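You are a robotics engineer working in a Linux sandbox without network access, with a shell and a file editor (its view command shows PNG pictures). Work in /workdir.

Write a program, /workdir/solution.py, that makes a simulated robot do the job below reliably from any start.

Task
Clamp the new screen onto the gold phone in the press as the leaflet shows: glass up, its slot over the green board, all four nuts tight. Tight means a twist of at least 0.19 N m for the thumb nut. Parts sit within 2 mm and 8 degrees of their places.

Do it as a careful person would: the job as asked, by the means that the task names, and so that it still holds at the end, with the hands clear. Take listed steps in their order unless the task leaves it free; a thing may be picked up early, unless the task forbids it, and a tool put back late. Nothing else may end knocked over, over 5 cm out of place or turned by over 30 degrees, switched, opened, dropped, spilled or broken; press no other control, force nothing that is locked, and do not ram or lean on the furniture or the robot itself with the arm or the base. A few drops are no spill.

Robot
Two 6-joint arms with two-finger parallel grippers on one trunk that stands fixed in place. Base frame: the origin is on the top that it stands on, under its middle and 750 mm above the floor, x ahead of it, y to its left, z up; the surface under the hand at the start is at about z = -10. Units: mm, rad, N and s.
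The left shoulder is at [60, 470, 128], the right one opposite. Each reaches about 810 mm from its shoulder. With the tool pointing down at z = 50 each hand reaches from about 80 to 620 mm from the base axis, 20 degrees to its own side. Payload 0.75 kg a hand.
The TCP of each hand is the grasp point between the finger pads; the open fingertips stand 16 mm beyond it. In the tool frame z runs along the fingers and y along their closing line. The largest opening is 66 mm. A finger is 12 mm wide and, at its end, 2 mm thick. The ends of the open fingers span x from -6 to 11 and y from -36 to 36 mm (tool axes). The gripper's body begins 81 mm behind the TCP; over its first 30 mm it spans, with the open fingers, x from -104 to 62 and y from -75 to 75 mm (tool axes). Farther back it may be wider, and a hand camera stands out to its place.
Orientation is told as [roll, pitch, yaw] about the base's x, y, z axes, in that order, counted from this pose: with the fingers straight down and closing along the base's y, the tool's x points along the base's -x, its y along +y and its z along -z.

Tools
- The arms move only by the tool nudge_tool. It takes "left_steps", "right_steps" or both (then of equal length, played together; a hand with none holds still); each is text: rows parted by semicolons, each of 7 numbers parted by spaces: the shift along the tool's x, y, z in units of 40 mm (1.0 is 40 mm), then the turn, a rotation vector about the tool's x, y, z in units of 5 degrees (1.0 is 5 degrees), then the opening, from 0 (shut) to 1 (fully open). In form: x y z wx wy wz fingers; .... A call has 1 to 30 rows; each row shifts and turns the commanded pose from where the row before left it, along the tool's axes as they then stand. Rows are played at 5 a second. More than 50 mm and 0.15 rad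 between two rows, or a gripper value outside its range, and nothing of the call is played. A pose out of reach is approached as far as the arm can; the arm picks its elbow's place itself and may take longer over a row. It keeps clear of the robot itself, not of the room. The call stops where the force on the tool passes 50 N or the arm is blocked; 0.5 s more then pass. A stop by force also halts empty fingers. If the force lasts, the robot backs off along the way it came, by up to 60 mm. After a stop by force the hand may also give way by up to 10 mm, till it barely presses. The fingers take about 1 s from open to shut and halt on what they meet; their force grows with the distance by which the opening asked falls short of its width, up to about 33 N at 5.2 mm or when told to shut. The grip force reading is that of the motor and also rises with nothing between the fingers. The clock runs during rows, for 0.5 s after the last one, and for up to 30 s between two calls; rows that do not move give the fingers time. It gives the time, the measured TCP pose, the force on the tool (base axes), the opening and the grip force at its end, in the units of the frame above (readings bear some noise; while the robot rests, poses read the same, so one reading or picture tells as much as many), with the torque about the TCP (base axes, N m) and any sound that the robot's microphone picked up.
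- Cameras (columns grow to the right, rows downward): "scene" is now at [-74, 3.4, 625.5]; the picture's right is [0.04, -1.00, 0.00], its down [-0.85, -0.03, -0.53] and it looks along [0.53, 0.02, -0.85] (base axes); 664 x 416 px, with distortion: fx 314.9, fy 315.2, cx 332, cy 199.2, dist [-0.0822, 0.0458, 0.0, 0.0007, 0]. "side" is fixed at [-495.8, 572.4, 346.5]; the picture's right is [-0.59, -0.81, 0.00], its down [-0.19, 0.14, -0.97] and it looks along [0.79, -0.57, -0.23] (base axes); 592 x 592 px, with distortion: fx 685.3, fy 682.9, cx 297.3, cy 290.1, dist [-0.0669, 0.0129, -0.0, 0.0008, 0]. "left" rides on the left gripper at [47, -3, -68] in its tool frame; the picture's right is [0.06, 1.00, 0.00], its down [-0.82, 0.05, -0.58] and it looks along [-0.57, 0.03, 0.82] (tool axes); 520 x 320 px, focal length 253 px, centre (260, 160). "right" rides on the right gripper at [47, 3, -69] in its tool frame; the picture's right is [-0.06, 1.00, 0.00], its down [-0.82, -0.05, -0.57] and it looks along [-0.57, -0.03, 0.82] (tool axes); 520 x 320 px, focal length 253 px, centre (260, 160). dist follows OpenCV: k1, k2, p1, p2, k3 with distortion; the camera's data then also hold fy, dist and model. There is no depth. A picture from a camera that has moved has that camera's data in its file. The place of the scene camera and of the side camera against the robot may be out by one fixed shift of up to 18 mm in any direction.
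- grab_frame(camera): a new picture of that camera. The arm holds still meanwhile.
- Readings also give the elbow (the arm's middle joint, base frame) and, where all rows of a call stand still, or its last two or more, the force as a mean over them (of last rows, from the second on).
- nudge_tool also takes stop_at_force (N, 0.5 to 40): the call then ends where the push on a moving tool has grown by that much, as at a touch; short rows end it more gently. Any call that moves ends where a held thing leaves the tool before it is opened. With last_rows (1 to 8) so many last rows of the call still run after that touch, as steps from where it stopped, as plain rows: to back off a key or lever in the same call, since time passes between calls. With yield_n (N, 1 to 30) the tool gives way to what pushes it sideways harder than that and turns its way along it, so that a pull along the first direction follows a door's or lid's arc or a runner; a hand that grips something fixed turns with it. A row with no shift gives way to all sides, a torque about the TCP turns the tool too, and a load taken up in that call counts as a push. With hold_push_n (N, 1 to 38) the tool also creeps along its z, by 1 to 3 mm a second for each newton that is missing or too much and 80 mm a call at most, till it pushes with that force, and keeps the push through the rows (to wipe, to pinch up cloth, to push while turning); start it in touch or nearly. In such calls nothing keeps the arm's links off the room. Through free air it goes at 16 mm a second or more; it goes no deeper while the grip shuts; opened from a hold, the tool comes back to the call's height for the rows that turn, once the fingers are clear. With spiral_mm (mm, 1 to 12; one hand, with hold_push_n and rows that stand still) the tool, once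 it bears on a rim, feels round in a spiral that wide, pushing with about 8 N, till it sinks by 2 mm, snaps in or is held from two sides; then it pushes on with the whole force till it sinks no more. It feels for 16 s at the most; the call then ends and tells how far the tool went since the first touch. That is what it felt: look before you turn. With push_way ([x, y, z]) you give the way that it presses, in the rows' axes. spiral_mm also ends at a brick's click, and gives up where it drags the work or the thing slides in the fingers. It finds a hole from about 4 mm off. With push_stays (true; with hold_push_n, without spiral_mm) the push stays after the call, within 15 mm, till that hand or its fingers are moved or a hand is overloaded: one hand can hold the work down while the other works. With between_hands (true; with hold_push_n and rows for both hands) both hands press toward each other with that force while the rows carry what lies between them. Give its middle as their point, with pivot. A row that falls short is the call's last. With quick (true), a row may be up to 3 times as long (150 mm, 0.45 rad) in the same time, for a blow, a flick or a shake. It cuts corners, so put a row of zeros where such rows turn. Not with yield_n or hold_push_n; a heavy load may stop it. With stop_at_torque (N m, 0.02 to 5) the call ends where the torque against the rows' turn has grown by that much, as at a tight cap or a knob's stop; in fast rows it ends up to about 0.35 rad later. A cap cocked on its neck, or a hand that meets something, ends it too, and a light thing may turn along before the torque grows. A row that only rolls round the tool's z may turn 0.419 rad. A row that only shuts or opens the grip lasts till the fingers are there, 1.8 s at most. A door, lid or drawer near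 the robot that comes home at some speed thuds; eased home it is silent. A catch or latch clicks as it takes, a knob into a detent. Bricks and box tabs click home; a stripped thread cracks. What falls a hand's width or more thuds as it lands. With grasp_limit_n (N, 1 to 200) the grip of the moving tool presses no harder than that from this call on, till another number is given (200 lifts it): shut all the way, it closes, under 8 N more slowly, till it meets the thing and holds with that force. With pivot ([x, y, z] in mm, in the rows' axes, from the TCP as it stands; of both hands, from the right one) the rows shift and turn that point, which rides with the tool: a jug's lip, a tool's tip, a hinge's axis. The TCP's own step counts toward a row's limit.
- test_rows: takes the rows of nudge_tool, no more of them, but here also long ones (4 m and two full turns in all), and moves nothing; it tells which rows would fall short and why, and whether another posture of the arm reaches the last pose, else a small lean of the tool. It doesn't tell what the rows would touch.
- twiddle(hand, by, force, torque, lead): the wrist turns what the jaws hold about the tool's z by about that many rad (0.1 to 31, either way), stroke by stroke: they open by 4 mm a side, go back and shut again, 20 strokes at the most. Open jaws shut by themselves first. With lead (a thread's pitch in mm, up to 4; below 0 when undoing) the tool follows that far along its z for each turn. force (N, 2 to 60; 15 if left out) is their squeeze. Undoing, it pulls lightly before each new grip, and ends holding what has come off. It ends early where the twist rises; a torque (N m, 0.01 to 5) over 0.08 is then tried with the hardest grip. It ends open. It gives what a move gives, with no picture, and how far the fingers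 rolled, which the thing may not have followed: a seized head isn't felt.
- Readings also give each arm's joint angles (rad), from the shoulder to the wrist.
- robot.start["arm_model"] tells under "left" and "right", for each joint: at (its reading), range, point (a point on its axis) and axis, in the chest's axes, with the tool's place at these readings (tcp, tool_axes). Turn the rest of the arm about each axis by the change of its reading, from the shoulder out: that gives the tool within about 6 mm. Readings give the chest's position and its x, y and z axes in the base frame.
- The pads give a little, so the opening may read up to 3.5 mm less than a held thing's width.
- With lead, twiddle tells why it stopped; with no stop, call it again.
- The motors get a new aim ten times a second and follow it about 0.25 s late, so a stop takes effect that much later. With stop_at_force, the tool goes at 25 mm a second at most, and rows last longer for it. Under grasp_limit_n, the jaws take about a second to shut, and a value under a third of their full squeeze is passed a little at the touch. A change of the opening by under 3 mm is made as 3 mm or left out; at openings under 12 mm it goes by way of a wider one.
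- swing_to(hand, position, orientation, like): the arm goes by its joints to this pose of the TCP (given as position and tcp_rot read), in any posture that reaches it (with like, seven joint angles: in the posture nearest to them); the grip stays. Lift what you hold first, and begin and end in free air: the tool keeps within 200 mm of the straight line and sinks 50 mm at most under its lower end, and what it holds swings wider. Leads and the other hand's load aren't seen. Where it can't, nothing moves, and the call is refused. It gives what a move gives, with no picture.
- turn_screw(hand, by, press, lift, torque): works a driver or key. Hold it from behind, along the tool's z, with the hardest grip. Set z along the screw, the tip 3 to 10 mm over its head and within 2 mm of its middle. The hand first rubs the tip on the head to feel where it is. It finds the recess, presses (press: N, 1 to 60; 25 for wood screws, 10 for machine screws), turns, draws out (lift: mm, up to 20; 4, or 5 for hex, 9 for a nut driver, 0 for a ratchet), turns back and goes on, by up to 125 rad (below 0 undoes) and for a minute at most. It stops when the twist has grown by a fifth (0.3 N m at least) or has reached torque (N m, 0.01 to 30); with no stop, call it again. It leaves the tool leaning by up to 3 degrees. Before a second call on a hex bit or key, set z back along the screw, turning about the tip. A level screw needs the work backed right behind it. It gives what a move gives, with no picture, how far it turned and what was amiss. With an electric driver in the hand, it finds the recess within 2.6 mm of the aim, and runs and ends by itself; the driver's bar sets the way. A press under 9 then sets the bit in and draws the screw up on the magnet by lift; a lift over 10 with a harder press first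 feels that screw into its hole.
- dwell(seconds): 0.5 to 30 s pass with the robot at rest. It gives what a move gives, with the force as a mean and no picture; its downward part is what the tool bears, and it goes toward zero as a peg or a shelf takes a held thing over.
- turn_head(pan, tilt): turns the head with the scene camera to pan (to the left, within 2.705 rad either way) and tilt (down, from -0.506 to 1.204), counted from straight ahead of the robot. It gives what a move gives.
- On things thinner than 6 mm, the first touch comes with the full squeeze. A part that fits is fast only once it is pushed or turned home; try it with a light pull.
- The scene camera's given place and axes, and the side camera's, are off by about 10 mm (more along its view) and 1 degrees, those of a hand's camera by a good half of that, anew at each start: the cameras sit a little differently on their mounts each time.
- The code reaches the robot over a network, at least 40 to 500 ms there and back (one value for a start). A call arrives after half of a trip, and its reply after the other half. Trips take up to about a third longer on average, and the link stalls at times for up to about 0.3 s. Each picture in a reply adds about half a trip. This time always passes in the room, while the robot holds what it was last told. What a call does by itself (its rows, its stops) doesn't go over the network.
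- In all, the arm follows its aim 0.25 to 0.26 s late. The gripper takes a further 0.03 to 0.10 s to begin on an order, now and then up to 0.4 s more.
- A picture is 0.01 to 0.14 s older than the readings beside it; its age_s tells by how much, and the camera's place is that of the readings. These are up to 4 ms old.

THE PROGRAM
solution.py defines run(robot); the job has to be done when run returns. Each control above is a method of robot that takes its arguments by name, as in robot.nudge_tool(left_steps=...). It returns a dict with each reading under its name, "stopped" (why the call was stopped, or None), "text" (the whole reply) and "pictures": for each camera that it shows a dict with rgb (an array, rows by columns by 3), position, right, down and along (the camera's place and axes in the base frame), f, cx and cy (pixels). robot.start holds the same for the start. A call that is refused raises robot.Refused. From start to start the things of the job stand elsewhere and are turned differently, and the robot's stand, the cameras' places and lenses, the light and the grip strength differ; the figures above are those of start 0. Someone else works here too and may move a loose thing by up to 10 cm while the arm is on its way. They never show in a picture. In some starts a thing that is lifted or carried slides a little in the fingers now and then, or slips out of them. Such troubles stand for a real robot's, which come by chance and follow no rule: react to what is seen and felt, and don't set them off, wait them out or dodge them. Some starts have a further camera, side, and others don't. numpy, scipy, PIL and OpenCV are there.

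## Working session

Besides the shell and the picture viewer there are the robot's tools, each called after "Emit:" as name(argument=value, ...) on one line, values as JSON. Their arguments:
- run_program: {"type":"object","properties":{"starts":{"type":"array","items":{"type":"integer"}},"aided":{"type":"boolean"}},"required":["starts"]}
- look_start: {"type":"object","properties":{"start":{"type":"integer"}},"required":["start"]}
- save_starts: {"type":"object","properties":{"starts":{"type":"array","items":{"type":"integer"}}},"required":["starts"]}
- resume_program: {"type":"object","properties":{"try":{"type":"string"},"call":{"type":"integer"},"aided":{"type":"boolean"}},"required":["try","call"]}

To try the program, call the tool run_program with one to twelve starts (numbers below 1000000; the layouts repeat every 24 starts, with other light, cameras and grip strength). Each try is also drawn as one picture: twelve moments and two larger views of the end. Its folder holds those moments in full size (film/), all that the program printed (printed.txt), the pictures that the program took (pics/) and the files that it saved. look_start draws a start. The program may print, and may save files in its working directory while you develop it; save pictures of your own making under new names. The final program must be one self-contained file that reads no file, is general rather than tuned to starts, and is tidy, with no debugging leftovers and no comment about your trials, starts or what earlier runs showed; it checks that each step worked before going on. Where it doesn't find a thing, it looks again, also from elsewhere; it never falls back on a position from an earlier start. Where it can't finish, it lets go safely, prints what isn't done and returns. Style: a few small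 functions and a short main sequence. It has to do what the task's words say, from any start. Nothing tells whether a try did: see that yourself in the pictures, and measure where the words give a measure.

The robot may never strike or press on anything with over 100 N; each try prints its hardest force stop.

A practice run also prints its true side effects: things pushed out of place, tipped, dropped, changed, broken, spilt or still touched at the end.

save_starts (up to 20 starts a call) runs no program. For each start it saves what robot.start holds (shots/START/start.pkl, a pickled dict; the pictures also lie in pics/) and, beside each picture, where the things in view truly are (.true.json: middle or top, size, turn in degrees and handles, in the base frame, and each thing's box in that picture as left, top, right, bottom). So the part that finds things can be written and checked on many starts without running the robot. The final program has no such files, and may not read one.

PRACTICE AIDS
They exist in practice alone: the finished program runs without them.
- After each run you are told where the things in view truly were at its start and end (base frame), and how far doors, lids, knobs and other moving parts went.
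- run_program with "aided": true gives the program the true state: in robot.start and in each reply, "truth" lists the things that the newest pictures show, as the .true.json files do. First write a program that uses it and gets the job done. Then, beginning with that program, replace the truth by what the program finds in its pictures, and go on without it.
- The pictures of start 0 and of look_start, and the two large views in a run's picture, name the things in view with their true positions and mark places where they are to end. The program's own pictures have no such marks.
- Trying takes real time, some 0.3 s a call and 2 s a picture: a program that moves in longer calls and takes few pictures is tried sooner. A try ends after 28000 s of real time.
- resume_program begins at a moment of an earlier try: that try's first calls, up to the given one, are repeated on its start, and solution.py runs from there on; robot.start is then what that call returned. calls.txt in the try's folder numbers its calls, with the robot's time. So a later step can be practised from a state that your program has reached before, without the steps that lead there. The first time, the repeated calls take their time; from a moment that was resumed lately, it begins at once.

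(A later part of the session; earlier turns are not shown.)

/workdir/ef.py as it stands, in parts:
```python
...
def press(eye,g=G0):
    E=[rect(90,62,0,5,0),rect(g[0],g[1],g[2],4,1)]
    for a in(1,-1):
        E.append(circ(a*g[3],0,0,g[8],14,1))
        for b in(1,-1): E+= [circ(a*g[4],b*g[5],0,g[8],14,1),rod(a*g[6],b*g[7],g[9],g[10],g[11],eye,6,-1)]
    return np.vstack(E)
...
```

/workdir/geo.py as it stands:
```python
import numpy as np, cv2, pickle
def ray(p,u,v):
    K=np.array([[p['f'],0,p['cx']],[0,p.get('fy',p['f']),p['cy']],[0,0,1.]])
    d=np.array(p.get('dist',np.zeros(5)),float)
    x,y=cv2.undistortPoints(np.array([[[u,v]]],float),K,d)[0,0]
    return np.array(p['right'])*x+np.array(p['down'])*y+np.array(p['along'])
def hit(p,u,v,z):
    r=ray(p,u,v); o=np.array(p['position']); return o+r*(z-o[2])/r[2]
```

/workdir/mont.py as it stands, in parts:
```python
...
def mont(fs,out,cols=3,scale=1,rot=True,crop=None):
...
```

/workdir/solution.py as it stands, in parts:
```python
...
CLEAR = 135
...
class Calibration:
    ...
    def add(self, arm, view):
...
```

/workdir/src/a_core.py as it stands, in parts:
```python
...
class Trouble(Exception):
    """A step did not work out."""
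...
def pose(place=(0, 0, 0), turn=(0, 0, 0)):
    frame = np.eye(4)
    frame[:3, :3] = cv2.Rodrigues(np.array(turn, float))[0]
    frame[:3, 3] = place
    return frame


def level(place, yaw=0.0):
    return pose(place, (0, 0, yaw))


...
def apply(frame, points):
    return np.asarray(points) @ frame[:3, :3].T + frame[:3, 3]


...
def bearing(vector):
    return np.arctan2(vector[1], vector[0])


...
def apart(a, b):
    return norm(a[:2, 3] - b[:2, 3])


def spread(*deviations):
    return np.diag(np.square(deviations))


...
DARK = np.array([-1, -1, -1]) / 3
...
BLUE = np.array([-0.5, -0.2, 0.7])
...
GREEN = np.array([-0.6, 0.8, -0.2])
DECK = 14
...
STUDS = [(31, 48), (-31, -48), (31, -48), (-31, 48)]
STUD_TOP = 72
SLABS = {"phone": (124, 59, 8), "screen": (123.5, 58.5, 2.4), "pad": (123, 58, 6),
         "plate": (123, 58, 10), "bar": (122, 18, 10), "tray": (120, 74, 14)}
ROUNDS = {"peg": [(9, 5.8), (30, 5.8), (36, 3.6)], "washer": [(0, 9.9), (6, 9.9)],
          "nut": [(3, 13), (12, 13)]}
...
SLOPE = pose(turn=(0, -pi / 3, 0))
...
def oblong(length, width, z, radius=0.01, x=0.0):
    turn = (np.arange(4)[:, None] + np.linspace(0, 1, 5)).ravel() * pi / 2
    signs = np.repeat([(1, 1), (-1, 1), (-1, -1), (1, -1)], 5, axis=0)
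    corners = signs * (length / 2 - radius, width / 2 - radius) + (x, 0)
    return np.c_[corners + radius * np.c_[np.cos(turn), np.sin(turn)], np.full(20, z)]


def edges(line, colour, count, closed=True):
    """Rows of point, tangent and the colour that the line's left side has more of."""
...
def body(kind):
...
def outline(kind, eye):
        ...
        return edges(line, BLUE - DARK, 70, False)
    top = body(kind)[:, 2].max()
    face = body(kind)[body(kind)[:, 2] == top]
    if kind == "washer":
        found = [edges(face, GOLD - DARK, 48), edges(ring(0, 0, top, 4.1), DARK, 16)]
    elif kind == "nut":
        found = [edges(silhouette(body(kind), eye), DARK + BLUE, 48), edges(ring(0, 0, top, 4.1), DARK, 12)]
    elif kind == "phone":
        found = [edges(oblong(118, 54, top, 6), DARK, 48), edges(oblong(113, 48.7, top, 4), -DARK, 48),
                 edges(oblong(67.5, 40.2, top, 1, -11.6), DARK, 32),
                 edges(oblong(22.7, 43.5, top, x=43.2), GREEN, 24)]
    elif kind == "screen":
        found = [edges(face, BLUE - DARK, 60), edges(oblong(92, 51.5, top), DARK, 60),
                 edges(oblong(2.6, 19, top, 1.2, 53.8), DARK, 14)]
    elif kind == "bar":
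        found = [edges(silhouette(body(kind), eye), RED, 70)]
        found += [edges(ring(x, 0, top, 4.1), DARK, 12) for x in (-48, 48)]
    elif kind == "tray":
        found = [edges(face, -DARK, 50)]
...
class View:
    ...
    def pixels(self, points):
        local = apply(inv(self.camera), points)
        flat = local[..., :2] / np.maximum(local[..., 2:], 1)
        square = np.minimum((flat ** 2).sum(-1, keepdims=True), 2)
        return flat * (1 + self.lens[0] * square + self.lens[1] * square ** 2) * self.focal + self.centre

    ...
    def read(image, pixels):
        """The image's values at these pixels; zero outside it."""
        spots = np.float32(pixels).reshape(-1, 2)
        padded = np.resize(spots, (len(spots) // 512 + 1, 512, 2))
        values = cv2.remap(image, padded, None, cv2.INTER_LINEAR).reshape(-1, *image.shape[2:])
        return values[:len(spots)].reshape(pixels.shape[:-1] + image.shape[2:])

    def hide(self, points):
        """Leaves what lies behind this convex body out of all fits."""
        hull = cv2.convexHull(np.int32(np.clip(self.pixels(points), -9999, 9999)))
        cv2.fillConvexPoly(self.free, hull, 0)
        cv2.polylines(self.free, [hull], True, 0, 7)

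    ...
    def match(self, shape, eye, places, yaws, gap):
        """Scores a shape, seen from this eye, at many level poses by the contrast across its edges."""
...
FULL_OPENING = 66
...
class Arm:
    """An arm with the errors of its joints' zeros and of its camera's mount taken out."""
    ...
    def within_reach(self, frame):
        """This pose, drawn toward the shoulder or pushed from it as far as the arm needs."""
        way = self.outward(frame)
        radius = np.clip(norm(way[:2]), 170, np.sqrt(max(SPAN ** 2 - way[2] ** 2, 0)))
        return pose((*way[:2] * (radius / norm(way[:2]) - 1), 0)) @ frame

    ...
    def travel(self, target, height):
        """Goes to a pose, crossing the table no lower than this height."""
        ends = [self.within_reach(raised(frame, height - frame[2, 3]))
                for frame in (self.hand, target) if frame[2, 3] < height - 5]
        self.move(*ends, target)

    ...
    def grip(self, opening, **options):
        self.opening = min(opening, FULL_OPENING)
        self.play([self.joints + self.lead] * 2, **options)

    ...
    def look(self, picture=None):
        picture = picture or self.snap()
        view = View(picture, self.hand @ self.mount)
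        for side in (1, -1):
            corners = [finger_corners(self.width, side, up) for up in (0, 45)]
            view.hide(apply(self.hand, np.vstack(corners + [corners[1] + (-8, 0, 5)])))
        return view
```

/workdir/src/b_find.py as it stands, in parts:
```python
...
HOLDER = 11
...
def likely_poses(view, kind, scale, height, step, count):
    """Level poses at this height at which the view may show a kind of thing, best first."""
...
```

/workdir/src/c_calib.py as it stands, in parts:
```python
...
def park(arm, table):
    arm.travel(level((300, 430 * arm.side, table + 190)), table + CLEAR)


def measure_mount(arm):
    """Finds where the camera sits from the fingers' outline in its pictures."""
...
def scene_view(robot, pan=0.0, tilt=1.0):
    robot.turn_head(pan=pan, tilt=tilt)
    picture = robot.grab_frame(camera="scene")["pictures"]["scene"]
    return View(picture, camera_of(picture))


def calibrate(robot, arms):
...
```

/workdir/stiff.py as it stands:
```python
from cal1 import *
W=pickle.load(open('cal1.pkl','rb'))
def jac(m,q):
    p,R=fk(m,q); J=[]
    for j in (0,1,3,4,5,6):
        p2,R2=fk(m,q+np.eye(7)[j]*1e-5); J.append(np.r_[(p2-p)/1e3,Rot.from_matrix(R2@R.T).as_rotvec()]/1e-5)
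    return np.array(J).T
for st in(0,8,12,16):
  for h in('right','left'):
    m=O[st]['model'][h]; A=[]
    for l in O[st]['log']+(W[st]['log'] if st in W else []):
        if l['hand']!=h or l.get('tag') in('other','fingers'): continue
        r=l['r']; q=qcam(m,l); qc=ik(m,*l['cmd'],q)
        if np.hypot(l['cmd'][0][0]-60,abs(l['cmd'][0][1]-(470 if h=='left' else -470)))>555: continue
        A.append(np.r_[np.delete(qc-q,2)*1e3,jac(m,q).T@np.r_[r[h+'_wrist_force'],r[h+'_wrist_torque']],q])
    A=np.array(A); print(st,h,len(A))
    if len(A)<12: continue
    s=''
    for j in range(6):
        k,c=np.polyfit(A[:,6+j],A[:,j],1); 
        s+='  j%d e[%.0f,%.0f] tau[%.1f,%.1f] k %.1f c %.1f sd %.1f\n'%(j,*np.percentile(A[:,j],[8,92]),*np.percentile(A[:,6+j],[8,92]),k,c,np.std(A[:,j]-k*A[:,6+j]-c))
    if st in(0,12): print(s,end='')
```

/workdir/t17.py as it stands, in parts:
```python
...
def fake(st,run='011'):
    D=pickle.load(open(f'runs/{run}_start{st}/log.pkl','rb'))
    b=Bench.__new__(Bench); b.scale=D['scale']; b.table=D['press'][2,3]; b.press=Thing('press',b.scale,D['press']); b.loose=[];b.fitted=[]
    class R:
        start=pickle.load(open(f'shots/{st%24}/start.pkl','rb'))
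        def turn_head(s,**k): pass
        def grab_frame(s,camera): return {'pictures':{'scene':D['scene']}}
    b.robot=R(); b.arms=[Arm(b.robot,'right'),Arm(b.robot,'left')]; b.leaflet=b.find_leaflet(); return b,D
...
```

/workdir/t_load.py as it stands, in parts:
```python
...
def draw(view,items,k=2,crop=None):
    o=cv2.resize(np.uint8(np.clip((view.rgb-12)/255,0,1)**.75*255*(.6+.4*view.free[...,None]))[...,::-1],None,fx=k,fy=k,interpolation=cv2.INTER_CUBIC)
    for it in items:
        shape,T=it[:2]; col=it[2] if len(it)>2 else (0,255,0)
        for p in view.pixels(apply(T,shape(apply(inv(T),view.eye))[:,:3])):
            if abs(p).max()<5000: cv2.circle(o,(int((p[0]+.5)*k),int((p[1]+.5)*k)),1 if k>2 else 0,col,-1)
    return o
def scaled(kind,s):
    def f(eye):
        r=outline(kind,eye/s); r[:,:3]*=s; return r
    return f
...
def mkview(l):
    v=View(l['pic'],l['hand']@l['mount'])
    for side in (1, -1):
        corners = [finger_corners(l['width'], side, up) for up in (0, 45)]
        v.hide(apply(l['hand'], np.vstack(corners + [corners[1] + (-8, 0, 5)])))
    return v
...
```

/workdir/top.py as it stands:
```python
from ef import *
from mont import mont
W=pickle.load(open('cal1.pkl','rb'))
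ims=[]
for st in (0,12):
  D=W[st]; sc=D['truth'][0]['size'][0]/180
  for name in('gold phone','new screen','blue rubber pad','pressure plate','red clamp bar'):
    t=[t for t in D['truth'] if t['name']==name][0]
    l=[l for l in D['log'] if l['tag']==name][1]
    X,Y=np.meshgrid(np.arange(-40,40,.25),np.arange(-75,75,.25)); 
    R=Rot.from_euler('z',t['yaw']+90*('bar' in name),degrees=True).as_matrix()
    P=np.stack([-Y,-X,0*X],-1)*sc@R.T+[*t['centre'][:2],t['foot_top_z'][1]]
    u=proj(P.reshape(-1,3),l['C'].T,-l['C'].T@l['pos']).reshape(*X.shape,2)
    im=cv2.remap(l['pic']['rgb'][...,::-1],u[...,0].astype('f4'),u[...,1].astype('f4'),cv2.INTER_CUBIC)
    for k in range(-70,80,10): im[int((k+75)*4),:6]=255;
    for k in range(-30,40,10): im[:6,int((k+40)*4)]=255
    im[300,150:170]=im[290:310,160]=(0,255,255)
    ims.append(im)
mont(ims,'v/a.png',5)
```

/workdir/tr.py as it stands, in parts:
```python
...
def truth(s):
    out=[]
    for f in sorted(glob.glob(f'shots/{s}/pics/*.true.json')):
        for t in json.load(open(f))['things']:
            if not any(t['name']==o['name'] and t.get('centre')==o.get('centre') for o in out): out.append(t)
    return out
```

```bash
cd /workdir; cat x_cal.py t_load.py t17.py t18.py tr.py mont.py; ls runs start0 start0/pics shots/0 shots/0/pics
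```

```text
import pickle, time
np.set_printoptions(suppress=True,precision=2,linewidth=170)
def run(robot):
    t0=time.time(); LOG=[]
    arms=[Arm(robot,'right'),Arm(robot,'left')]
    for arm in arms:
        park(arm,-5); m=arm.mount; measure_mount(arm); print(arm.name,twist(arm.mount@inv(m))*[1,1,1,57,57,57])
    fit=calibrate(robot,arms)
    e=fit.errors(fit.state)*[1,1,1,57,57,57]
    print('rms',np.sqrt((e**2).mean(0)),'max',abs(e).max(0)); print(fit.press[:3,3],np.degrees(fit.state[27]),'%.4f'%fit.scale,time.time()-t0)
    print(fit.state[:24].reshape(2,12)*([57]*6+[1]*3+[57]*3))
    z=fit.press[2,3]
    def shot(arm,tag):
        p=arm.snap(); LOG.append(dict(tag=tag,arm=arm.name,pic=p,hand=arm.hand,mount=arm.mount,width=arm.width))
    v=robot.grab_frame(camera='scene')['pictures']['scene']
    for arm in arms:
        ys=(-480,-260,-40) if arm.side<0 else (330,130)
        for i,y in enumerate(ys):
            for x in (130,270,410)[::1-2*(i%2)]:
                arm.travel(arm.within_reach(level((x,y,z+210))@pose(turn=(0,.15,0))),z+CLEAR); shot(arm,'sweep')
        park(arm,z)
    pickle.dump(dict(log=LOG,scene=v,press=fit.press,scale=fit.scale,truth=robot.start.get('truth')),open('log.pkl','wb'))
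    print(time.time()-t0)
import glob
exec(''.join(open(f).read() for f in sorted(glob.glob('/workdir/src/*.py'))))
import pickle,time
from mont import mont
np.set_printoptions(suppress=True,precision=2,linewidth=170)
def draw(view,items,k=2,crop=None):
    o=cv2.resize(np.uint8(np.clip((view.rgb-12)/255,0,1)**.75*255*(.6+.4*view.free[...,None]))[...,::-1],None,fx=k,fy=k,interpolation=cv2.INTER_CUBIC)
    for it in items:
        shape,T=it[:2]; col=it[2] if len(it)>2 else (0,255,0)
        for p in view.pixels(apply(T,shape(apply(inv(T),view.eye))[:,:3])):
            if abs(p).max()<5000: cv2.circle(o,(int((p[0]+.5)*k),int((p[1]+.5)*k)),1 if k>2 else 0,col,-1)
    return o
def scaled(kind,s):
    def f(eye):
        r=outline(kind,eye/s); r[:,:3]*=s; return r
    return f
import json
def loadpic(f):
    j=json.load(open(f[:-4]+'.json')); j['rgb']=cv2.imread(f)[...,::-1]; return j
def mkview(l):
    v=View(l['pic'],l['hand']@l['mount'])
    for side in (1, -1):
        corners = [finger_corners(l['width'], side, up) for up in (0, 45)]
        v.hide(apply(l['hand'], np.vstack(corners + [corners[1] + (-8, 0, 5)])))
    return v
def rect(v,F,w,h,k=3,grid=20):
    X,Y=np.meshgrid(np.arange(-w,w,1/k),np.arange(h,-h,-1/k))
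    im=np.uint8(np.clip(v.read(v.rgb,v.pixels(apply(F,np.stack([X,Y,0*X],-1))))-12,0,255))[...,::-1].copy()
    for x in range(-(w//grid)*grid,w,grid):
        for y in range(-(h//grid)*grid,h,grid): cv2.circle(im,(int((x+w)*k),int((h-y)*k)),1+(x==0 and y==0),(255,0,0),-1)
    return im
from t_load import *
from tr import truth
import sys
def fake(st,run='011'):
    D=pickle.load(open(f'runs/{run}_start{st}/log.pkl','rb'))
    b=Bench.__new__(Bench); b.scale=D['scale']; b.table=D['press'][2,3]; b.press=Thing('press',b.scale,D['press']); b.loose=[];b.fitted=[]
    class R:
        start=pickle.load(open(f'shots/{st%24}/start.pkl','rb'))
        def turn_head(s,**k): pass
        def grab_frame(s,camera): return {'pictures':{'scene':D['scene']}}
    b.robot=R(); b.arms=[Arm(b.robot,'right'),Arm(b.robot,'left')]; b.leaflet=b.find_leaflet(); return b,D
if __name__=='__main__':
  out={}
  for st in(14,17,20,2,7):
    b,D=fake(st); out[st]=[b.sightings(mkview(l)) for l in D['log']]
    out[st]=[[(t.kind,t.frame,t.quality) for t in f] for f in out[st]]
  pickle.dump(out,open('t17.pkl','wb'))
from t17 import *
O=pickle.load(open('t17.pkl','rb'))
ims=[]
for st in O:
    b,D=fake(st); A=sorted([(q,k,F,i) for i,f in enumerate(O[st]) for k,F,q in f if k in('nut','washer','peg','toppled peg')],key=lambda x:-x[0])
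    keep=[]
    for q,k,F,i in A:
        m=[x for x in keep if x[1]==k and apart(x[2],F)<14]
        if m: m[0][4].append(q)
        elif q>.55: keep.append([q,k,F,i,[q]])
    for k in('peg','toppled peg','washer','nut'):
      for q,_,F,i,qs in [x for x in keep if x[1]==k][{'peg':5,'washer':3,'nut':3}.get(k,0):][:{'toppled peg':2}.get(k,3)]:
        v=mkview(D['log'][i]); o=draw(v,[(scaled(k,b.scale),F)],3); c=(v.pixels(Thing(k,b.scale,F).points().mean(0))*3).astype(int)
        o=cv2.copyMakeBorder(o,80,80,80,80,0)[c[1]:c[1]+160,c[0]:c[0]+160].copy()
        cv2.putText(o,'%d %s %.2f n%d'%(st,k[:4],q,len(qs)),(2,12),0,.45,(255,255,255),1); ims.append(o)
    print(st,[(k,round(float(q),2),F[:2,3].round().tolist()) for q,k,F in sorted([(q,k,F) for f in O[st] for k,F,q in f if k in SLABS and q>.66],key=lambda x:-x[0]) if k in('phone','plate','tray')])
mont(ims,'v/a.png',11,rot=False)
import json,glob,pickle
def truth(s):
    out=[]
    for f in sorted(glob.glob(f'shots/{s}/pics/*.true.json')):
        for t in json.load(open(f))['things']:
            if not any(t['name']==o['name'] and t.get('centre')==o.get('centre') for o in out): out.append(t)
    return out
import cv2,glob,numpy as np,sys
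def mont(fs,out,cols=3,scale=1,rot=True,crop=None):
    ims=[]
    for f in fs:
        i=cv2.imread(f) if isinstance(f,str) else f
        if rot and i.shape[:2]==(320,520): i=cv2.rotate(i,cv2.ROTATE_180)
        if crop: i=i[crop[1]:crop[3],crop[0]:crop[2]]
        if scale!=1: i=cv2.resize(i,None,fx=scale,fy=scale,interpolation=cv2.INTER_CUBIC)
        i=i.copy()
        if isinstance(f,str): cv2.putText(i,f.split('/')[-1][:-4],(3,12),0,0.45,(0,255,255),1)
        ims.append(i)
    h=max(i.shape[0] for i in ims); w=max(i.shape[1] for i in ims)
    ims=[cv2.copyMakeBorder(i,0,h-i.shape[0],0,w-i.shape[1],0) for i in ims]
    while len(ims)%cols: ims.append(np.zeros_like(ims[0]))
    cv2.imwrite(out,np.vstack([np.hstack(ims[r:r+cols]) for r in range(0,len(ims),cols)]))
def pics(run): return sorted(f for f in glob.glob(f'runs/{run}*/pics/*.png') if not f.split('/')[-1].startswith('000'))
runs:
003_start0
004_start0
005_start0
006_start0
006_start12
006_start16
006_start8
007_start0
007_start12
008_start21
008_start8
009_start1
009_start20
010_start1
010_start20
011_start1
011_start14
011_start17
011_start2
011_start20
011_start7

shots/0:
pics
start.pkl

shots/0/pics:
000_left.json
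000_left.png
000_left.true.json
000_right.json
000_right.png
000_right.true.json
000_scene.json
000_scene.png
000_scene.true.json
000_side.json
000_side.png
000_side.true.json

start0:
pics

start0/pics:
000_left.json
000_left.png
000_right.json
000_right.png
000_scene.json
000_scene.png
000_side.json
000_side.png
```

View /workdir/start0/pics/000_scene.png

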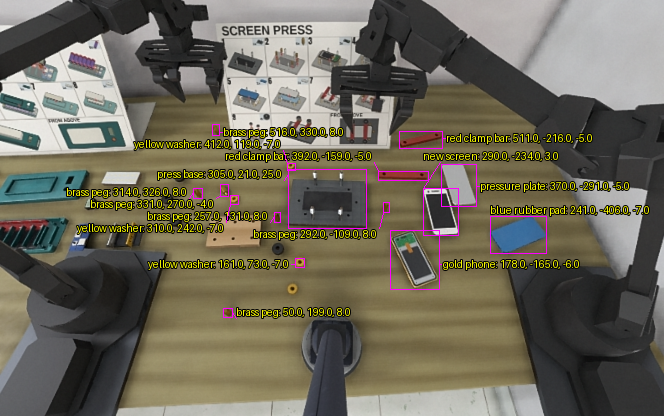

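```bash
cd /workdir; rm -f ba2.pkl ba3.pkl fing.pkl; mkdir -p old; mv ba?.py cal1.py ef.py fing*.py geo.py stiff.py t[0-9].py t1[0-6].py t15.pkl top.py old/; python - <<'E'
from t17 import *
b,D=fake(14)
mont([np.uint8(l['pic']['rgb'])[...,::-1].copy() for l in D['log']],'v/a.png',3,scale=1)
E
```

```text
(no output)
```

View /workdir/v/a.png

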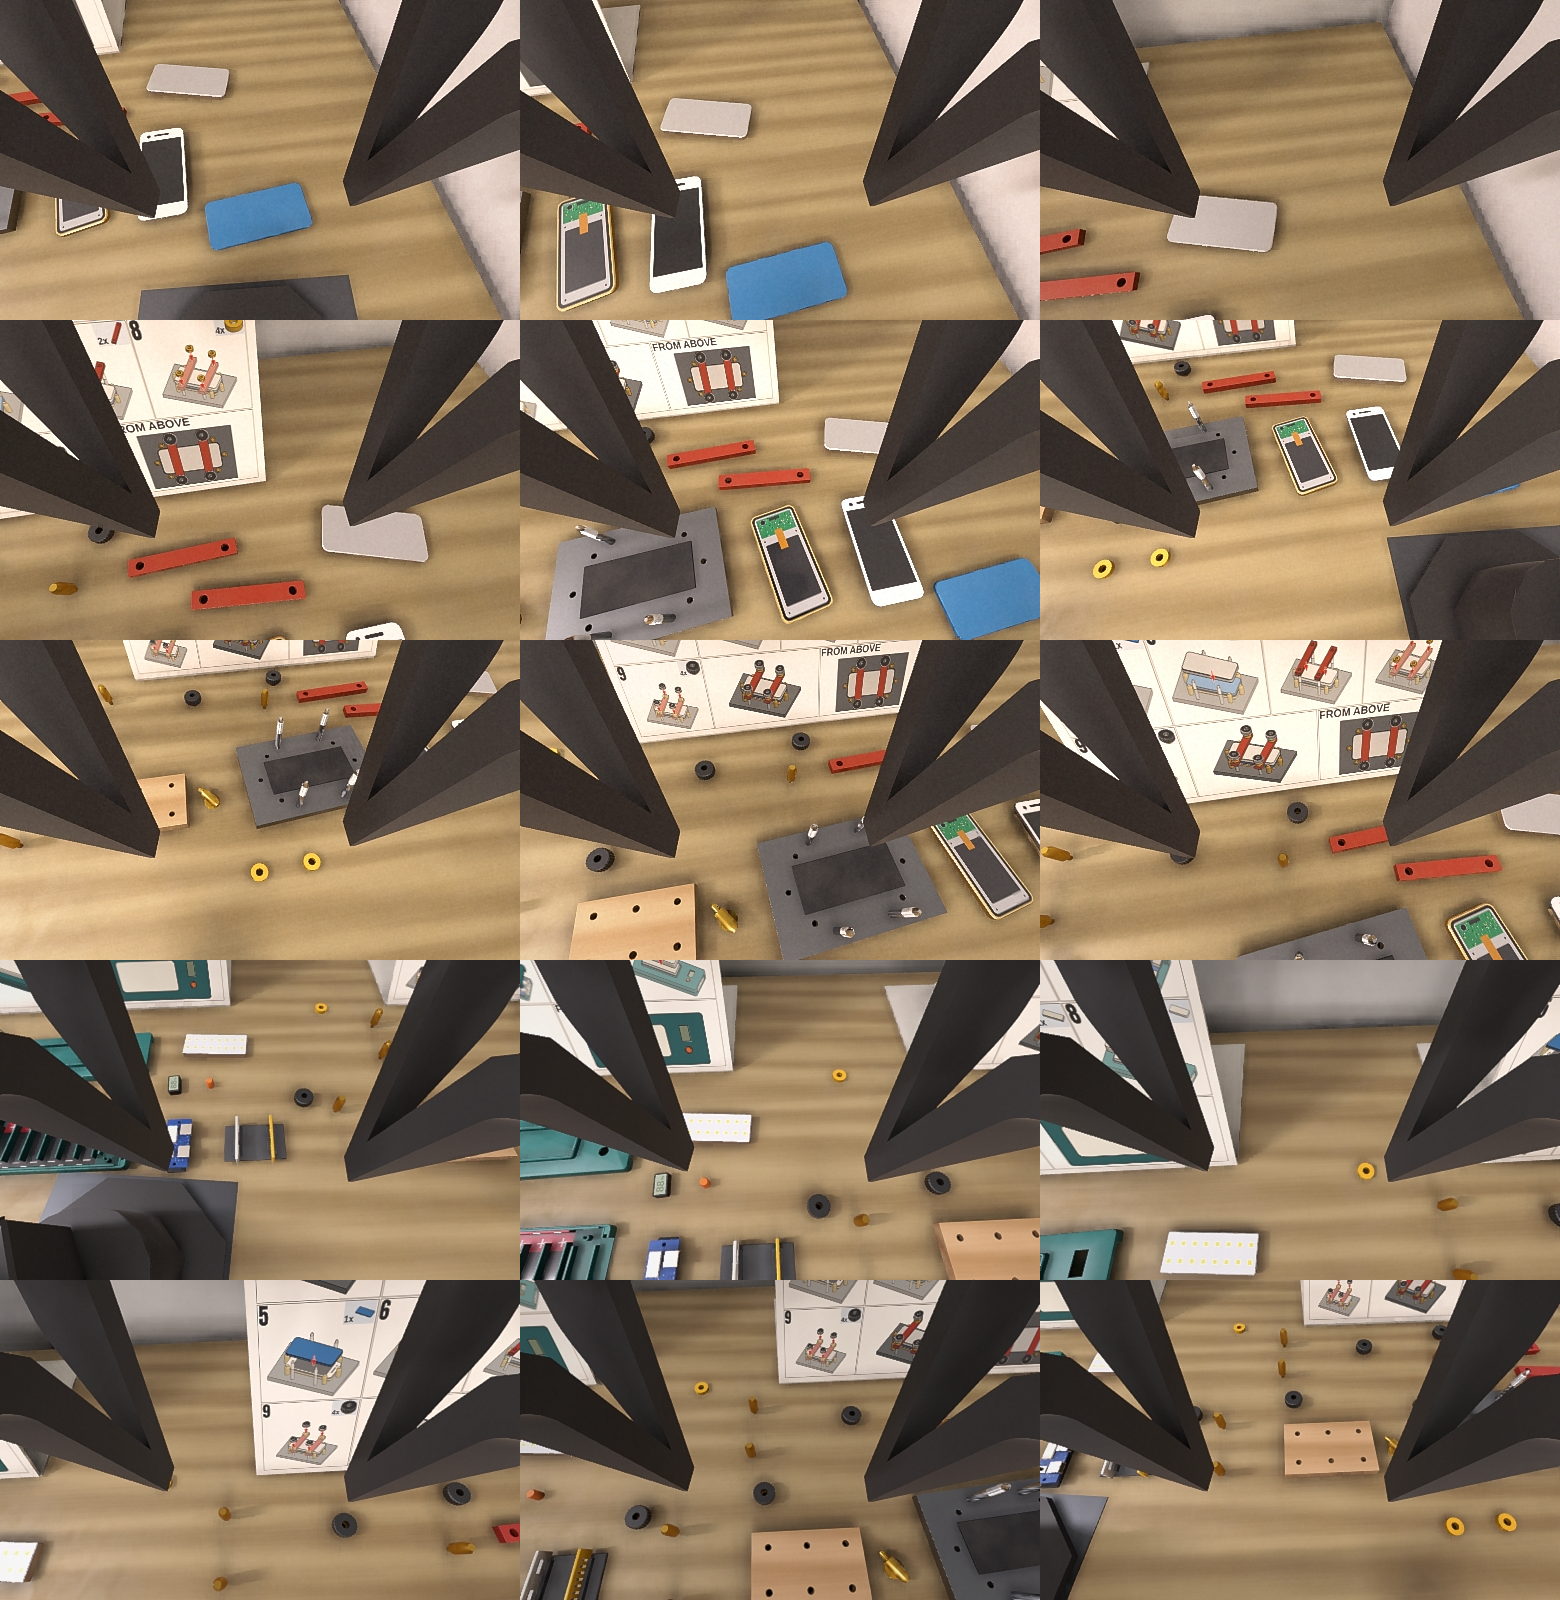

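```bash
cd /workdir; python - <<'E'
import re
s=open('src/a_core.py').read()
s=s.replace('''        found = [edges(oblong(118, 54, top, 6), DARK, 48), edges(oblong(113, 48.7, top, 4), -DARK, 48),
                 edges(oblong(67.5, 40.2, top, 1, -11.6), DARK, 32),
                 edges(oblong(22.7, 43.5, top, x=43.2), GREEN, 24)]''','''        found = [edges(oblong(118, 54, top, 6), 0.6 * DARK + BLUE, 60),
                 edges(oblong(67.5, 40.2, top, 1, -11.6), DARK, 32),
                 edges(oblong(22.7, 43.5, top, x=43.2), GREEN, 32)]''')
open('src/a_core.py','w').write(s)
E
cat > src/d_world.py <<'E'


# ---------------------------------------------------------------- the bench

COUNTS = {"phone": 1, "screen": 1, "pad": 1, "bar": 2, "tray": 1, "plate": 1, "nut": 4, "peg": 6, "washer": 4}
SWEEP = {"right": [(x, y) for y in (-470, -260, -50) for x in (110, 250, 390)[::1 if y != -260 else -1]],
         "left": [(x, y) for y in (310, 130) for x in (110, 250, 390)[::1 if y != 130 else -1]]}


class Thing:
    """A thing's pose, and the doubt about it."""

    def __init__(self, kind, scale, frame):
        self.kind, self.scale, self.frame, self.quality = kind, scale, frame, 0
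        self.part, self.shape = kind.split()[-1], scaled(kind, scale)
        self.body = body(kind) * scale
        self.forget()

    def forget(self):
        self.frame = level(self.frame[:3, 3], bearing(self.frame[:, 0]))
        self.doubt = spread(4, 4, 4 if self.part == "peg" else 1.5, 0.003, 0.003, 0.06)

    def refit(self, view, slop):
        doubt = self.doubt + spread(0.3, 0.3, 0.3, 0.002, 0.002, 0.003)
        frame, share, doubt = view.fit(self.shape, self.frame, doubt, slop)
        if share > 0.55:
            self.frame, self.doubt = frame, doubt
        return share > 0.55

    def score(self, view):
        eye = apply(inv(self.frame), view.eye)
        return view.match(self.shape, eye, self.frame[None, :3, 3], bearing(self.frame[:, :1]), 2)[0][1]

    def shown(self, view):
        return (view.read(view.free, view.pixels(self.points())) > 0.99).mean()

    def points(self):
        return apply(self.frame, self.body)

    def solid(self):
        low, high = self.body.min(0) * (1, 1, 0), self.body.max(0)
        return solid(self.frame, low, high, high[0] if self.kind in ROUNDS else 0)

    def overlaps(self, other):
        """Whether two sightings claim the same place; a peg may well be on top of a washer."""
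        if {self.part, other.part} == {"peg", "washer"}:
            return False
        middle = self.points().mean(0)[None]
        return gaps(middle, [other.solid()])[0] < (12 if self.part == other.part == "peg" else 4)


def solid(frame, low, high, rounding=0.0):
    """An obstacle: a box between two corners in a frame, its upright edges rounded."""
    half = np.subtract(high, low) / 2 - (rounding, rounding, 0)
    return inv(frame @ pose(np.add(low, high) / 2)), half, rounding


def post(frame, x, y, radius, height):
    return solid(frame, (x - radius, y - radius, 0), (x + radius, y + radius, height), radius)


def gaps(points, solids):
    """How near a cloud of points comes to each of these obstacles."""
    frames, halves, roundings = (np.array(column) for column in zip(*solids))
    x, y, z = np.moveaxis(abs(frames[:, :3, :3] @ points.T + frames[:, :3, 3:]) - halves[..., None], 1, 0)
    return np.maximum(np.hypot(np.maximum(x, 0), np.maximum(y, 0)) - roundings[:, None], z).min(1)


class Bench:
    """The robot, and what it knows of the press and of the loose things around it."""

    def __init__(self, robot):
        self.robot, self.arms = robot, [Arm(robot, "right"), Arm(robot, "left")]
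        for arm in self.arms:
            park(arm, -5)
            measure_mount(arm)
        fit = calibrate(robot, self.arms)
        self.scale, self.table, self.active = fit.scale, fit.press[2, 3], None
        self.press = Thing("press", fit.scale, fit.press)
        self.seen, self.fitted = [], []
        self.leaflet = self.find_leaflet()

    def find_leaflet(self):
        view = scene_view(self.robot)
        frame = view.fit(self.press.shape, self.press.frame,
                         spread(10, 10, 14, 0.015, 0.015, 0.015), 25, view.camera)[0]
        view.camera = self.press.frame @ inv(frame) @ view.camera
        for guess in likely_poses(view, "leaflet", 1, self.table, 12, 1):
            return view.fit(scaled("leaflet", 1), guess, spread(10, 10, 0.1, 0.001, 0.001, 0.05), 10)[0]
        raise Trouble("the leaflet is not in view")

    def use(self, arm):
        """Clears the table's middle of the other arm."""
        if self.active not in (None, arm):
            park(self.active, self.table)
        self.active = arm

    def placed(self):
        return [Thing(kind, self.scale, self.press.frame @ seat) for kind, seat in self.fitted]

    def missing(self, part):
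        return COUNTS[part] - sum(kind == part for kind, _ in self.fitted)

    def loose(self):
        """The best sightings that agree with each other and with the number of parts in the kit."""
        chosen = []
        for part in COUNTS:
            rivals = [thing for thing in self.seen if thing.part == part]
            room = len(chosen) + self.missing(part)
            for thing in sorted(rivals, key=lambda rival: 0.2 * (rival.kind != part) - rival.quality):
                if len(chosen) < room and not any(thing.overlaps(other) for other in chosen):
                    chosen.append(thing)
        return chosen

    def fixtures(self):
        table, size = level((0, 0, self.table)), self.scale
        found = [post(table, 0, 0, 64, 15), post(table, 0, 0, 50, 105), post(table, 0, 0, 32, 600),
                 solid(self.leaflet @ SLOPE, (0, -230, -150), (330, 230, 0)),
                 solid(self.press.frame, (-90 * size, -62 * size, 0), (90 * size, 62 * size, DECK * size))]
        for y in (-470, 470):
            found += [solid(table, (-200, y - 110, 0), (165, y + 110, 25)), post(table, 60, y, 80, 170)]
        return found + [post(self.press.frame, x * size, y * size, 4.3, STUD_TOP * size) for x, y in STUDS]

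    def solids(self, without=None):
        things = self.loose() + [thing for thing in self.placed() if thing.kind == "peg"]
        return self.fixtures() + [thing.solid() for thing in things if thing is not without]

    def sightings(self, view, kind):
        step = 5 if kind in SLABS else 2
        height = self.table + HOLDER * (kind == "screen")
        for guess in likely_poses(view, kind, self.scale, height, step, 3 if kind in SLABS else 8):
            thing = Thing(kind, self.scale, guess)
            if thing.refit(view, step) and gaps(thing.points().mean(0)[None], self.fixtures()).min() > 0:
                thing.quality = thing.score(view)
                if thing.quality > 0.5:
                    yield thing

    def update(self, view):
        """Takes in what a view shows of the loose things, and drops those that are gone."""
        view.hide(apply(self.leaflet @ SLOPE, [(x, y, 0) for x in (5, 220) for y in (-220, 220)]))
        for kind in [part for part in COUNTS if self.missing(part)] + ["toppled peg"] * bool(self.missing("peg")):
            fresh = list(self.sightings(view, kind))
            for thing in [thing for thing in self.seen if thing.kind == kind]:
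                if any(apart(thing.frame, new.frame) < 12 and new.quality > thing.quality - 0.1 for new in fresh):
                    self.seen.remove(thing)
                elif thing.shown(view) > 0.9 and apart(thing.frame, view.camera) < 0.7 * view.eye[2]:
                    self.seen.remove(thing)
            self.seen += [new for new in fresh
                          if not any(old.kind == kind and apart(old.frame, new.frame) < 12 for old in self.seen)]

    def survey(self):
        self.seen = []
        for arm in self.arms:
            self.use(arm)
            arm.grip(FULL_OPENING)
            for x, y in SWEEP[arm.name]:
                station = arm.within_reach(level((x, y, self.table + 210)) @ pose(turn=(0, 0.15, 0)))
                arm.travel(station, self.table + CLEAR)
                self.update(arm.look())
E
cat > t17.py <<'E'
from t_load import *
from tr import truth
import sys
def fake(st,run='011'):
    D=pickle.load(open(f'runs/{run}_start{st}/log.pkl','rb'))
    b=Bench.__new__(Bench); b.scale=D['scale']; b.table=D['press'][2,3]; b.press=Thing('press',b.scale,D['press']); b.seen=[];b.fitted=[];b.active=None
    class R:
        start=pickle.load(open(f'shots/{st%24}/start.pkl','rb'))
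        def turn_head(s,**k): pass
        def grab_frame(s,camera): return {'pictures':{'scene':D['scene']}}
    b.robot=R(); b.arms=[Arm(b.robot,'right'),Arm(b.robot,'left')]; b.leaflet=b.find_leaflet(); return b,D
if __name__=='__main__':
  for st in(14,17,20,2,7):
    b,D=fake(st); t0=time.time()
    for l in D['log']: b.update(mkview(l))
    L=b.loose(); T=truth(st)
    print(st,'%.0fs'%(time.time()-t0),' '.join('%s%.2f'%(t.kind[:3],t.quality) for t in L))
    print('   rest',' '.join('%s%.2f'%(t.kind[:3],t.quality) for t in b.seen if t not in L and t.quality>.6 and not any(t.overlaps(o) for o in L)))
    for t in T:
        k=[k for k in COUNTS if k in t['name'].split()]
        if k and 'centre' in t:
            d=min([norm(x.frame[:2,3]-t['centre'][:2]) for x in L if x.part==k[0]],default=999)
            if d>12: print('   MISS',t['name'],t['centre'],d)
E
python t17.py
```

```text
Traceback (most recent call last):
  File "/workdir/t17.py", line 14, in <module>
    b,D=fake(st); t0=time.time()
        ~~~~^^^^
  File "/workdir/t17.py", line 6, in fake
    b=Bench.__new__(Bench); b.scale=D['scale']; b.table=D['press'][2,3]; b.press=Thing('press',b.scale,D['press']); b.seen=[];b.fitted=[];b.active=None
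                                                                                 ~~~~~^^^^^^^^^^^^^^^^^^^^^^^^^^^^
  File "<string>", line 655, in __init__
  File "<string>", line 126, in body
KeyError: 'press'
```

```bash
cd /workdir; python - <<'E'
s=open('src/a_core.py').read()
s=s.replace('''"bar": (122, 18, 10), "tray": (120, 74, 14)}''','''"bar": (122, 18, 10), "tray": (120, 74, 14), "press": (180, 124, DECK)}''')
open('src/a_core.py','w').write(s)
s=open('src/d_world.py').read()
s=s.replace('''                 solid(self.leaflet @ SLOPE, (0, -230, -150), (330, 230, 0)),
                 solid(self.press.frame, (-90 * size, -62 * size, 0), (90 * size, 62 * size, DECK * size))]''','''                 solid(self.leaflet @ SLOPE, (0, -230, -150), (330, 230, 0)), self.press.solid()]''')
open('src/d_world.py','w').write(s)
E
python t17.py
```

```text
14 22s pho0.88 scr0.99 pad1.00 bar0.98 bar0.98 tra0.98 pla0.98 nut1.00 nut1.00 nut0.99 nut0.99 peg0.99 peg0.98 peg0.98 peg0.97 peg0.96 peg0.78 was1.00 was1.00 was0.99 was0.51
   rest pla0.98 peg0.70 peg0.62 top0.88 top0.92 top0.64 top0.72 peg0.65
   MISS brass peg [203.0, 231.0, 16.0] 66.370001144506
   MISS brass peg [250.0, 13.0, 10.0] 179.62351877447645
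17 24s pho0.95 scr1.00 pad1.00 bar0.98 bar0.97 tra0.96 pla1.00 nut1.00 nut1.00 nut1.00 nut1.00 peg0.94 peg0.89 peg0.88 peg0.86 peg0.86 peg0.85 was0.99 was0.98 was0.97 was0.92
   rest pla0.99 peg0.60 top0.76 top0.83
   MISS brass peg [386.0, -13.0, 11.0] 12.276893426620292
   MISS new screen [275.0, -284.0, 4.0] 13.073454283770905
   MISS blue rubber pad [247.0, -419.0, -4.0] 12.681889805099194
   MISS pressure plate [433.0, -466.0, -2.0] 236.00353128700579
   MISS red clamp bar [452.0, -187.0, -2.0] 13.338523883693094
   MISS red clamp bar [385.0, -304.0, -2.0] 12.43241902526309
20 25s pho0.88 scr1.00 pad0.98 bar0.98 bar0.97 tra0.93 pla0.99 nut1.00 nut1.00 nut1.00 nut0.98 peg0.99 peg0.98 peg0.98 peg0.98 peg0.97 peg0.94 was1.00 was0.99 was0.99 was0.75
   rest pla0.97 top0.98 peg0.89 peg0.63 nut0.68 top0.85 top0.73 peg0.62 top0.73
   MISS pressure plate [582.0, -293.0, -3.0] 227.05457783013574
2 21s pho0.92 scr0.95 pad0.99 bar0.96 bar0.95 tra0.88 pla0.99 nut1.00 nut1.00 nut1.00 nut0.90 peg0.97 peg0.96 peg0.95 peg0.88 top0.88 peg0.68 was0.97 was0.95 was0.91 was0.88
   rest pla0.64 pla0.97
   MISS brass peg [62.0, 61.0, 16.0] 225.51631591008683
   MISS pressure plate [497.0, -313.0, 4.0] 273.1683595639418
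7 22s scr0.99 pad1.00 bar0.96 bar0.93 tra0.97 pla0.98 nut1.00 nut1.00 nut1.00 nut1.00 peg0.98 peg0.98 peg0.98 peg0.98 peg0.98 peg0.98 was0.98 was0.97 was0.96 was0.96
   rest peg0.70 top0.91 top0.87 top0.81 peg0.65 top0.95
   MISS gold phone [40.0, -139.0, 4.0] 999
```

```bash
cd /workdir; cat > t19.py <<'E'
from t17 import *
ims=[]
for st in(14,17,20,2,7):
    b,D=fake(st)
    for i,l in enumerate(D['log']):
        v=mkview(l); b.update(v)
        for t in b.seen:
            if not hasattr(t,'src'): t.src=i
    L=b.loose()
    for t in sorted(b.seen,key=lambda t:t.kind):
        if (t in L and (t.kind in('plate','toppled peg') or t.quality<.85)) or (t not in L and t.quality>.66 and not any(t.overlaps(o) for o in L)):
            v=mkview(D['log'][t.src]); k=1 if t.kind in SLABS else 3
            o=draw(v,[(t.shape,t.frame)],k); c=(v.pixels(t.points().mean(0))*k).astype(int)
            o=cv2.copyMakeBorder(o,80,80,80,80,0)[c[1]:c[1]+160,c[0]:c[0]+160].copy()
            cv2.putText(o,'%d %s %.2f %s'%(st,t.kind[:4],t.quality,'*'*(t in L)),(2,12),0,.45,(255,255,255),1)
            cv2.putText(o,'%d,%d,%d'%(*t.frame[:2,3],t.frame[2,3]-b.table),(2,155),0,.45,(255,255,255),1); ims.append(o)
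mont(ims,'v/a.png',10,rot=False)
E
python t19.py
```

```text
(no output)
```

View /workdir/v/a.png

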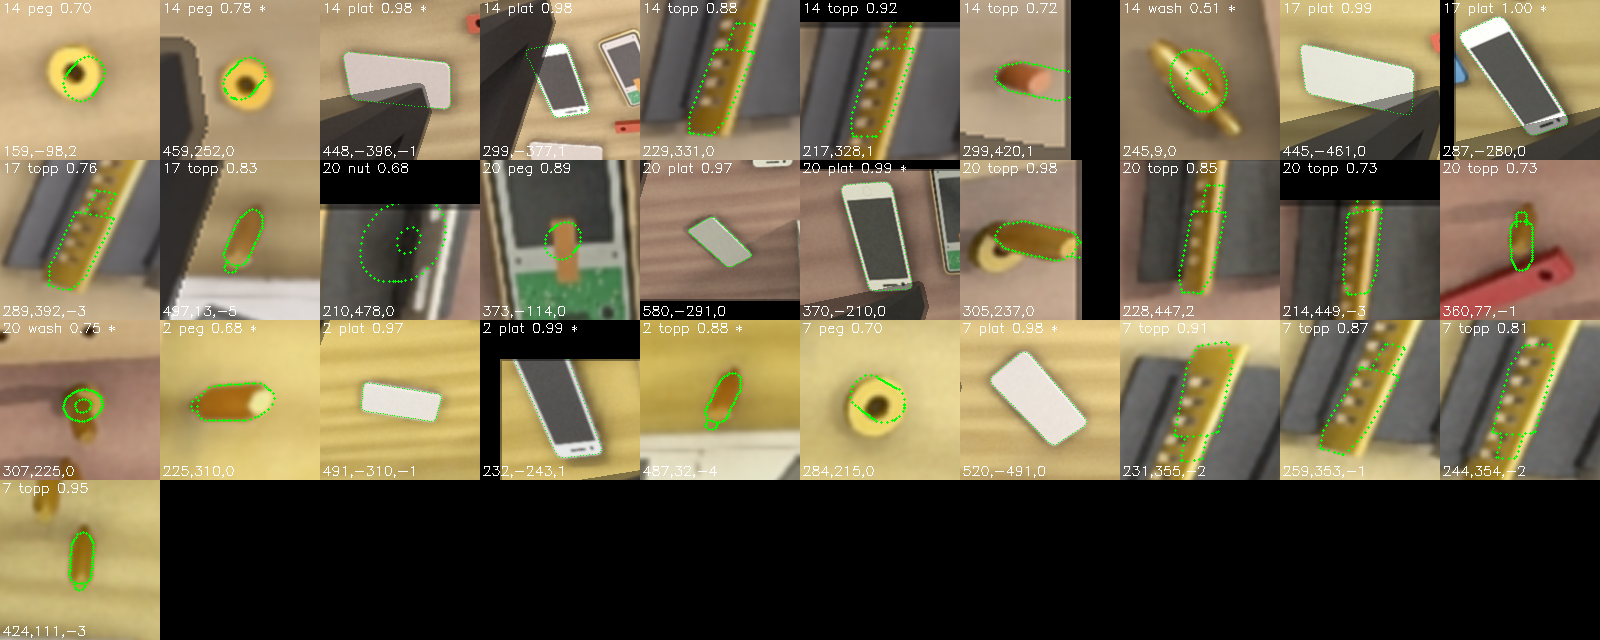

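```bash
cd /workdir; cat > t20.py <<'E'
from t17 import *
rows=[]
for st in(14,17,20,2,7):
    b,D=fake(st); T=truth(st); tp=[t for t in T if 'press' in t['name'].split()][0]; off=b.press.frame[:2,3]-tp['centre'][:2]
    for i,l in enumerate(D['log']):
        v=mkview(l); v.hide(apply(b.leaflet @ SLOPE, [(x, y, 0) for x in (5, 220) for y in (-220, 220)]))
        for kind in('peg','toppled peg','washer','nut'):
            for t in b.sightings(v,kind):
                share=v.fit(t.shape,t.frame,t.doubt+spread(.3,.3,.3,.002,.002,.003),1)[1]
                d=min([norm(t.frame[:2,3]-off-x['centre'][:2]) for x in T if t.part in x['name'].split() and 'centre' in x],default=999)
                rows.append((st,i,kind,t.quality,share,d,apart(t.frame,v.camera)/v.eye[2],t.shown(v),*t.frame[:2,3],t.frame[2,3]-b.table))
pickle.dump(rows,open('t20.pkl','wb'))
import matplotlib; matplotlib.use('Agg'); import matplotlib.pyplot as P
f,A=P.subplots(1,4,figsize=(16,4.5))
for a,k in zip(A,('peg','toppled peg','washer','nut')):
    R=[r for r in rows if r[2]==k]; a.scatter([r[3] for r in R],[r[4] for r in R],c=['g' if r[5]<9 else 'r' for r in R],s=[40*r[7]**2+3 for r in R]); a.set_title(k)
P.tight_layout(); P.savefig('v/a.png',dpi=80)
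E
python t20.py 2>&1 | tail -3
```

```text
    import matplotlib; matplotlib.use('Agg'); import matplotlib.pyplot as P
    ^^^^^^^^^^^^^^^^^
ModuleNotFoundError: No module named 'matplotlib'
```

```bash
cd /workdir; cat > plot.py <<'E'
import cv2,numpy as np
def scatter(x,y,col,title='',size=None,lim=None,W=380):
    x,y=np.array(x,float),np.array(y,float); im=np.full((W,W,3),255,np.uint8)
    x0,x1,y0,y1=lim or (x.min(),x.max(),y.min(),y.max())
    for i in range(len(x)):
        cv2.circle(im,(int(30+(x[i]-x0)/(x1-x0+1e-9)*(W-40)),int(W-25-(y[i]-y0)/(y1-y0+1e-9)*(W-45))),int(size[i]) if size is not None else 2,col[i] if isinstance(col,list) else col,1)
    for t,p in((title,(100,12)),('%.2f'%x0,(25,W-5)),('%.2f'%x1,(W-45,W-5)),('%.2f'%y0,(0,W-25)),('%.2f'%y1,(0,25))): cv2.putText(im,t,p,0,.4,(0,0,0),1)
    return im
E
python - <<'E'
from plot import *; import pickle
rows=pickle.load(open('/workdir/t20.pkl','rb')); ims=[]
for k in('peg','toppled peg','washer','nut'):
    R=[r for r in rows if r[2]==k]; ims.append(scatter([r[3] for r in R],[r[4] for r in R],[(0,160,0) if r[5]<9 else (0,0,255) for r in R],k,[1+3*r[7]**2 for r in R],(.5,1,.5,1)))
cv2.imwrite('/workdir/v/a.png',np.hstack(ims))
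for r in rows:
    if r[2]=='toppled peg' and r[0]==14 or (r[2]=='peg' and r[0]==2 and r[5]<12): print(r[:3],np.round(r[3:],2))
E
```

```text
(14, 1, 'toppled peg') [   0.53    0.64  213.77    0.79    0.5   318.99 -265.33   -2.04]
(14, 3, 'toppled peg') [  0.76   0.61   9.86   0.68   1.   407.94 -60.69  -0.8 ]
(14, 4, 'toppled peg') [ 7.9000e-01  6.9000e-01  2.1768e+02  2.5000e-01  1.0000e+00  3.1463e+02
 -2.6763e+02 -4.0000e+00]
(14, 5, 'toppled peg') [  0.95   0.68  11.25   1.26   1.   416.02 -63.82   2.44]
(14, 5, 'toppled peg') [   0.71    0.62  218.26    0.73    1.    314.61 -268.26   -2.74]
(14, 6, 'toppled peg') [  0.97   0.85  11.95   1.1    1.   418.92 -70.47   2.84]
(14, 6, 'toppled peg') [  0.97   0.85  18.96   1.13   1.   425.92 -71.19  -2.93]
(14, 6, 'toppled peg') [  0.6    0.61   2.01   0.54   1.   247.42  12.78   1.47]
(14, 7, 'toppled peg') [  0.75   0.77   9.86   0.62   1.   416.81 -71.05  -2.22]
(14, 8, 'toppled peg') [   0.67    0.55  224.59    0.68    0.5   308.22 -272.22   -3.05]
(14, 8, 'toppled peg') [5.5000e-01 9.3000e-01 1.4890e+01 9.6000e-01 3.6000e-01 4.3085e+02
 1.8426e+02 9.2000e-01]
(14, 9, 'toppled peg') [  0.81   0.76  12.71   0.69   1.   280.45 235.05  -2.99]
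(14, 9, 'toppled peg') [  0.75   0.6   90.84   0.47   1.   235.79 325.06  -2.46]
(14, 9, 'toppled peg') [  0.73   0.57  95.53   0.42   1.   221.33 323.3   -2.47]
(14, 9, 'toppled peg') [  0.94   0.79   9.08   1.26   1.   437.73 167.11   4.76]
(14, 9, 'toppled peg') [  0.57   0.9   14.4    1.09   0.39 376.59 160.58   1.55]
(14, 11, 'toppled peg') [  0.65   0.57  10.87   0.58   1.   432.06 159.08   1.4 ]
(14, 12, 'toppled peg') [  0.83   0.6   12.05   0.7    1.   408.93 -82.39  -0.99]
(14, 13, 'toppled peg') [ 8.8000e-01  6.0000e-01  9.9030e+01  7.1000e-01  1.0000e+00  2.2960e+02
  3.3137e+02 -2.8000e-01]
(14, 13, 'toppled peg') [  0.92   0.57 100.66   0.7    0.75 217.57 328.94   1.27]
(14, 13, 'toppled peg') [  0.8    0.74  12.77   0.7    1.   440.8  174.3   -2.8 ]
(14, 13, 'toppled peg') [  0.64   0.67   9.84   0.4    1.   243.15   3.56  -3.15]
(14, 13, 'toppled peg') [  0.72   0.76 182.78   1.03   0.62 299.32 420.74   1.2 ]
(14, 14, 'toppled peg') [  0.97   0.89  15.31   1.15   1.   443.67 173.78   0.82]
(14, 14, 'toppled peg') [ 9.4000e-01  9.1000e-01  1.2990e+01  9.3000e-01  1.0000e+00  3.7655e+02
  1.7071e+02 -7.0000e-02]
(14, 14, 'toppled peg') [  0.83   0.82  12.78   0.72   1.   278.3  249.23  -2.7 ]
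(14, 14, 'toppled peg') [  0.52   0.64   8.96   0.51   0.53 207.55 236.5    0.69]
(2, 6, 'peg') [7.6000e-01 1.0000e+00 7.7800e+00 1.2600e+00 3.3000e-01 4.6142e+02
 3.8890e+01 5.3700e+00]
(2, 7, 'peg') [  0.95   0.96   0.84   0.58   1.   284.84 135.79  -1.3 ]
(2, 7, 'peg') [  0.9    0.89   1.32   0.82   1.   470.16  39.94  -1.87]
(2, 9, 'peg') [  0.95   1.     2.27   0.32   1.   165.99 261.11  -0.95]
(2, 9, 'peg') [  0.95   1.     2.22   1.18   0.69 456.41 307.88  -0.58]
(2, 9, 'peg') [  0.95   1.     0.38   0.42   1.   225.87 309.84  -1.73]
(2, 9, 'peg') [  0.94   0.98   4.88   1.16   0.69 449.33 308.34   5.12]
(2, 10, 'peg') [  0.97   0.96   2.4    0.65   1.   284.99 132.64  -1.79]
(2, 10, 'peg') [  0.95   0.96   0.61   0.71   1.   454.8  308.12  -1.1 ]
(2, 10, 'peg') [ 9.5000e-01  1.0000e+00  2.0800e+00  8.0000e-02  1.0000e+00  2.2419e+02
  3.0951e+02 -1.8300e+00]
(2, 11, 'peg') [ 9.7000e-01  9.8000e-01  6.9000e-01  2.4000e-01  1.0000e+00  4.5356e+02
  3.0831e+02 -1.1900e+00]
(2, 13, 'peg') [ 9.6000e-01  1.0000e+00  1.0000e-01  1.5000e-01  1.0000e+00  2.8523e+02
  1.3513e+02 -1.1600e+00]
(2, 13, 'peg') [  0.93   0.85   2.94   0.82   1.   472.05  38.33  -2.38]
(2, 13, 'peg') [  0.68   0.77   1.28   0.63   1.   225.   310.49   0.68]
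(2, 13, 'peg') [  0.82   0.76   3.42   0.8    1.   466.12  40.53   2.05]
(2, 14, 'peg') [  0.96   0.98   1.11   0.62   1.   286.29 135.2   -1.48]
(2, 14, 'peg') [8.8000e-01 9.7000e-01 2.1300e+00 1.2500e+00 3.5000e-01 4.6724e+02
 3.9860e+01 2.9800e+00]
```

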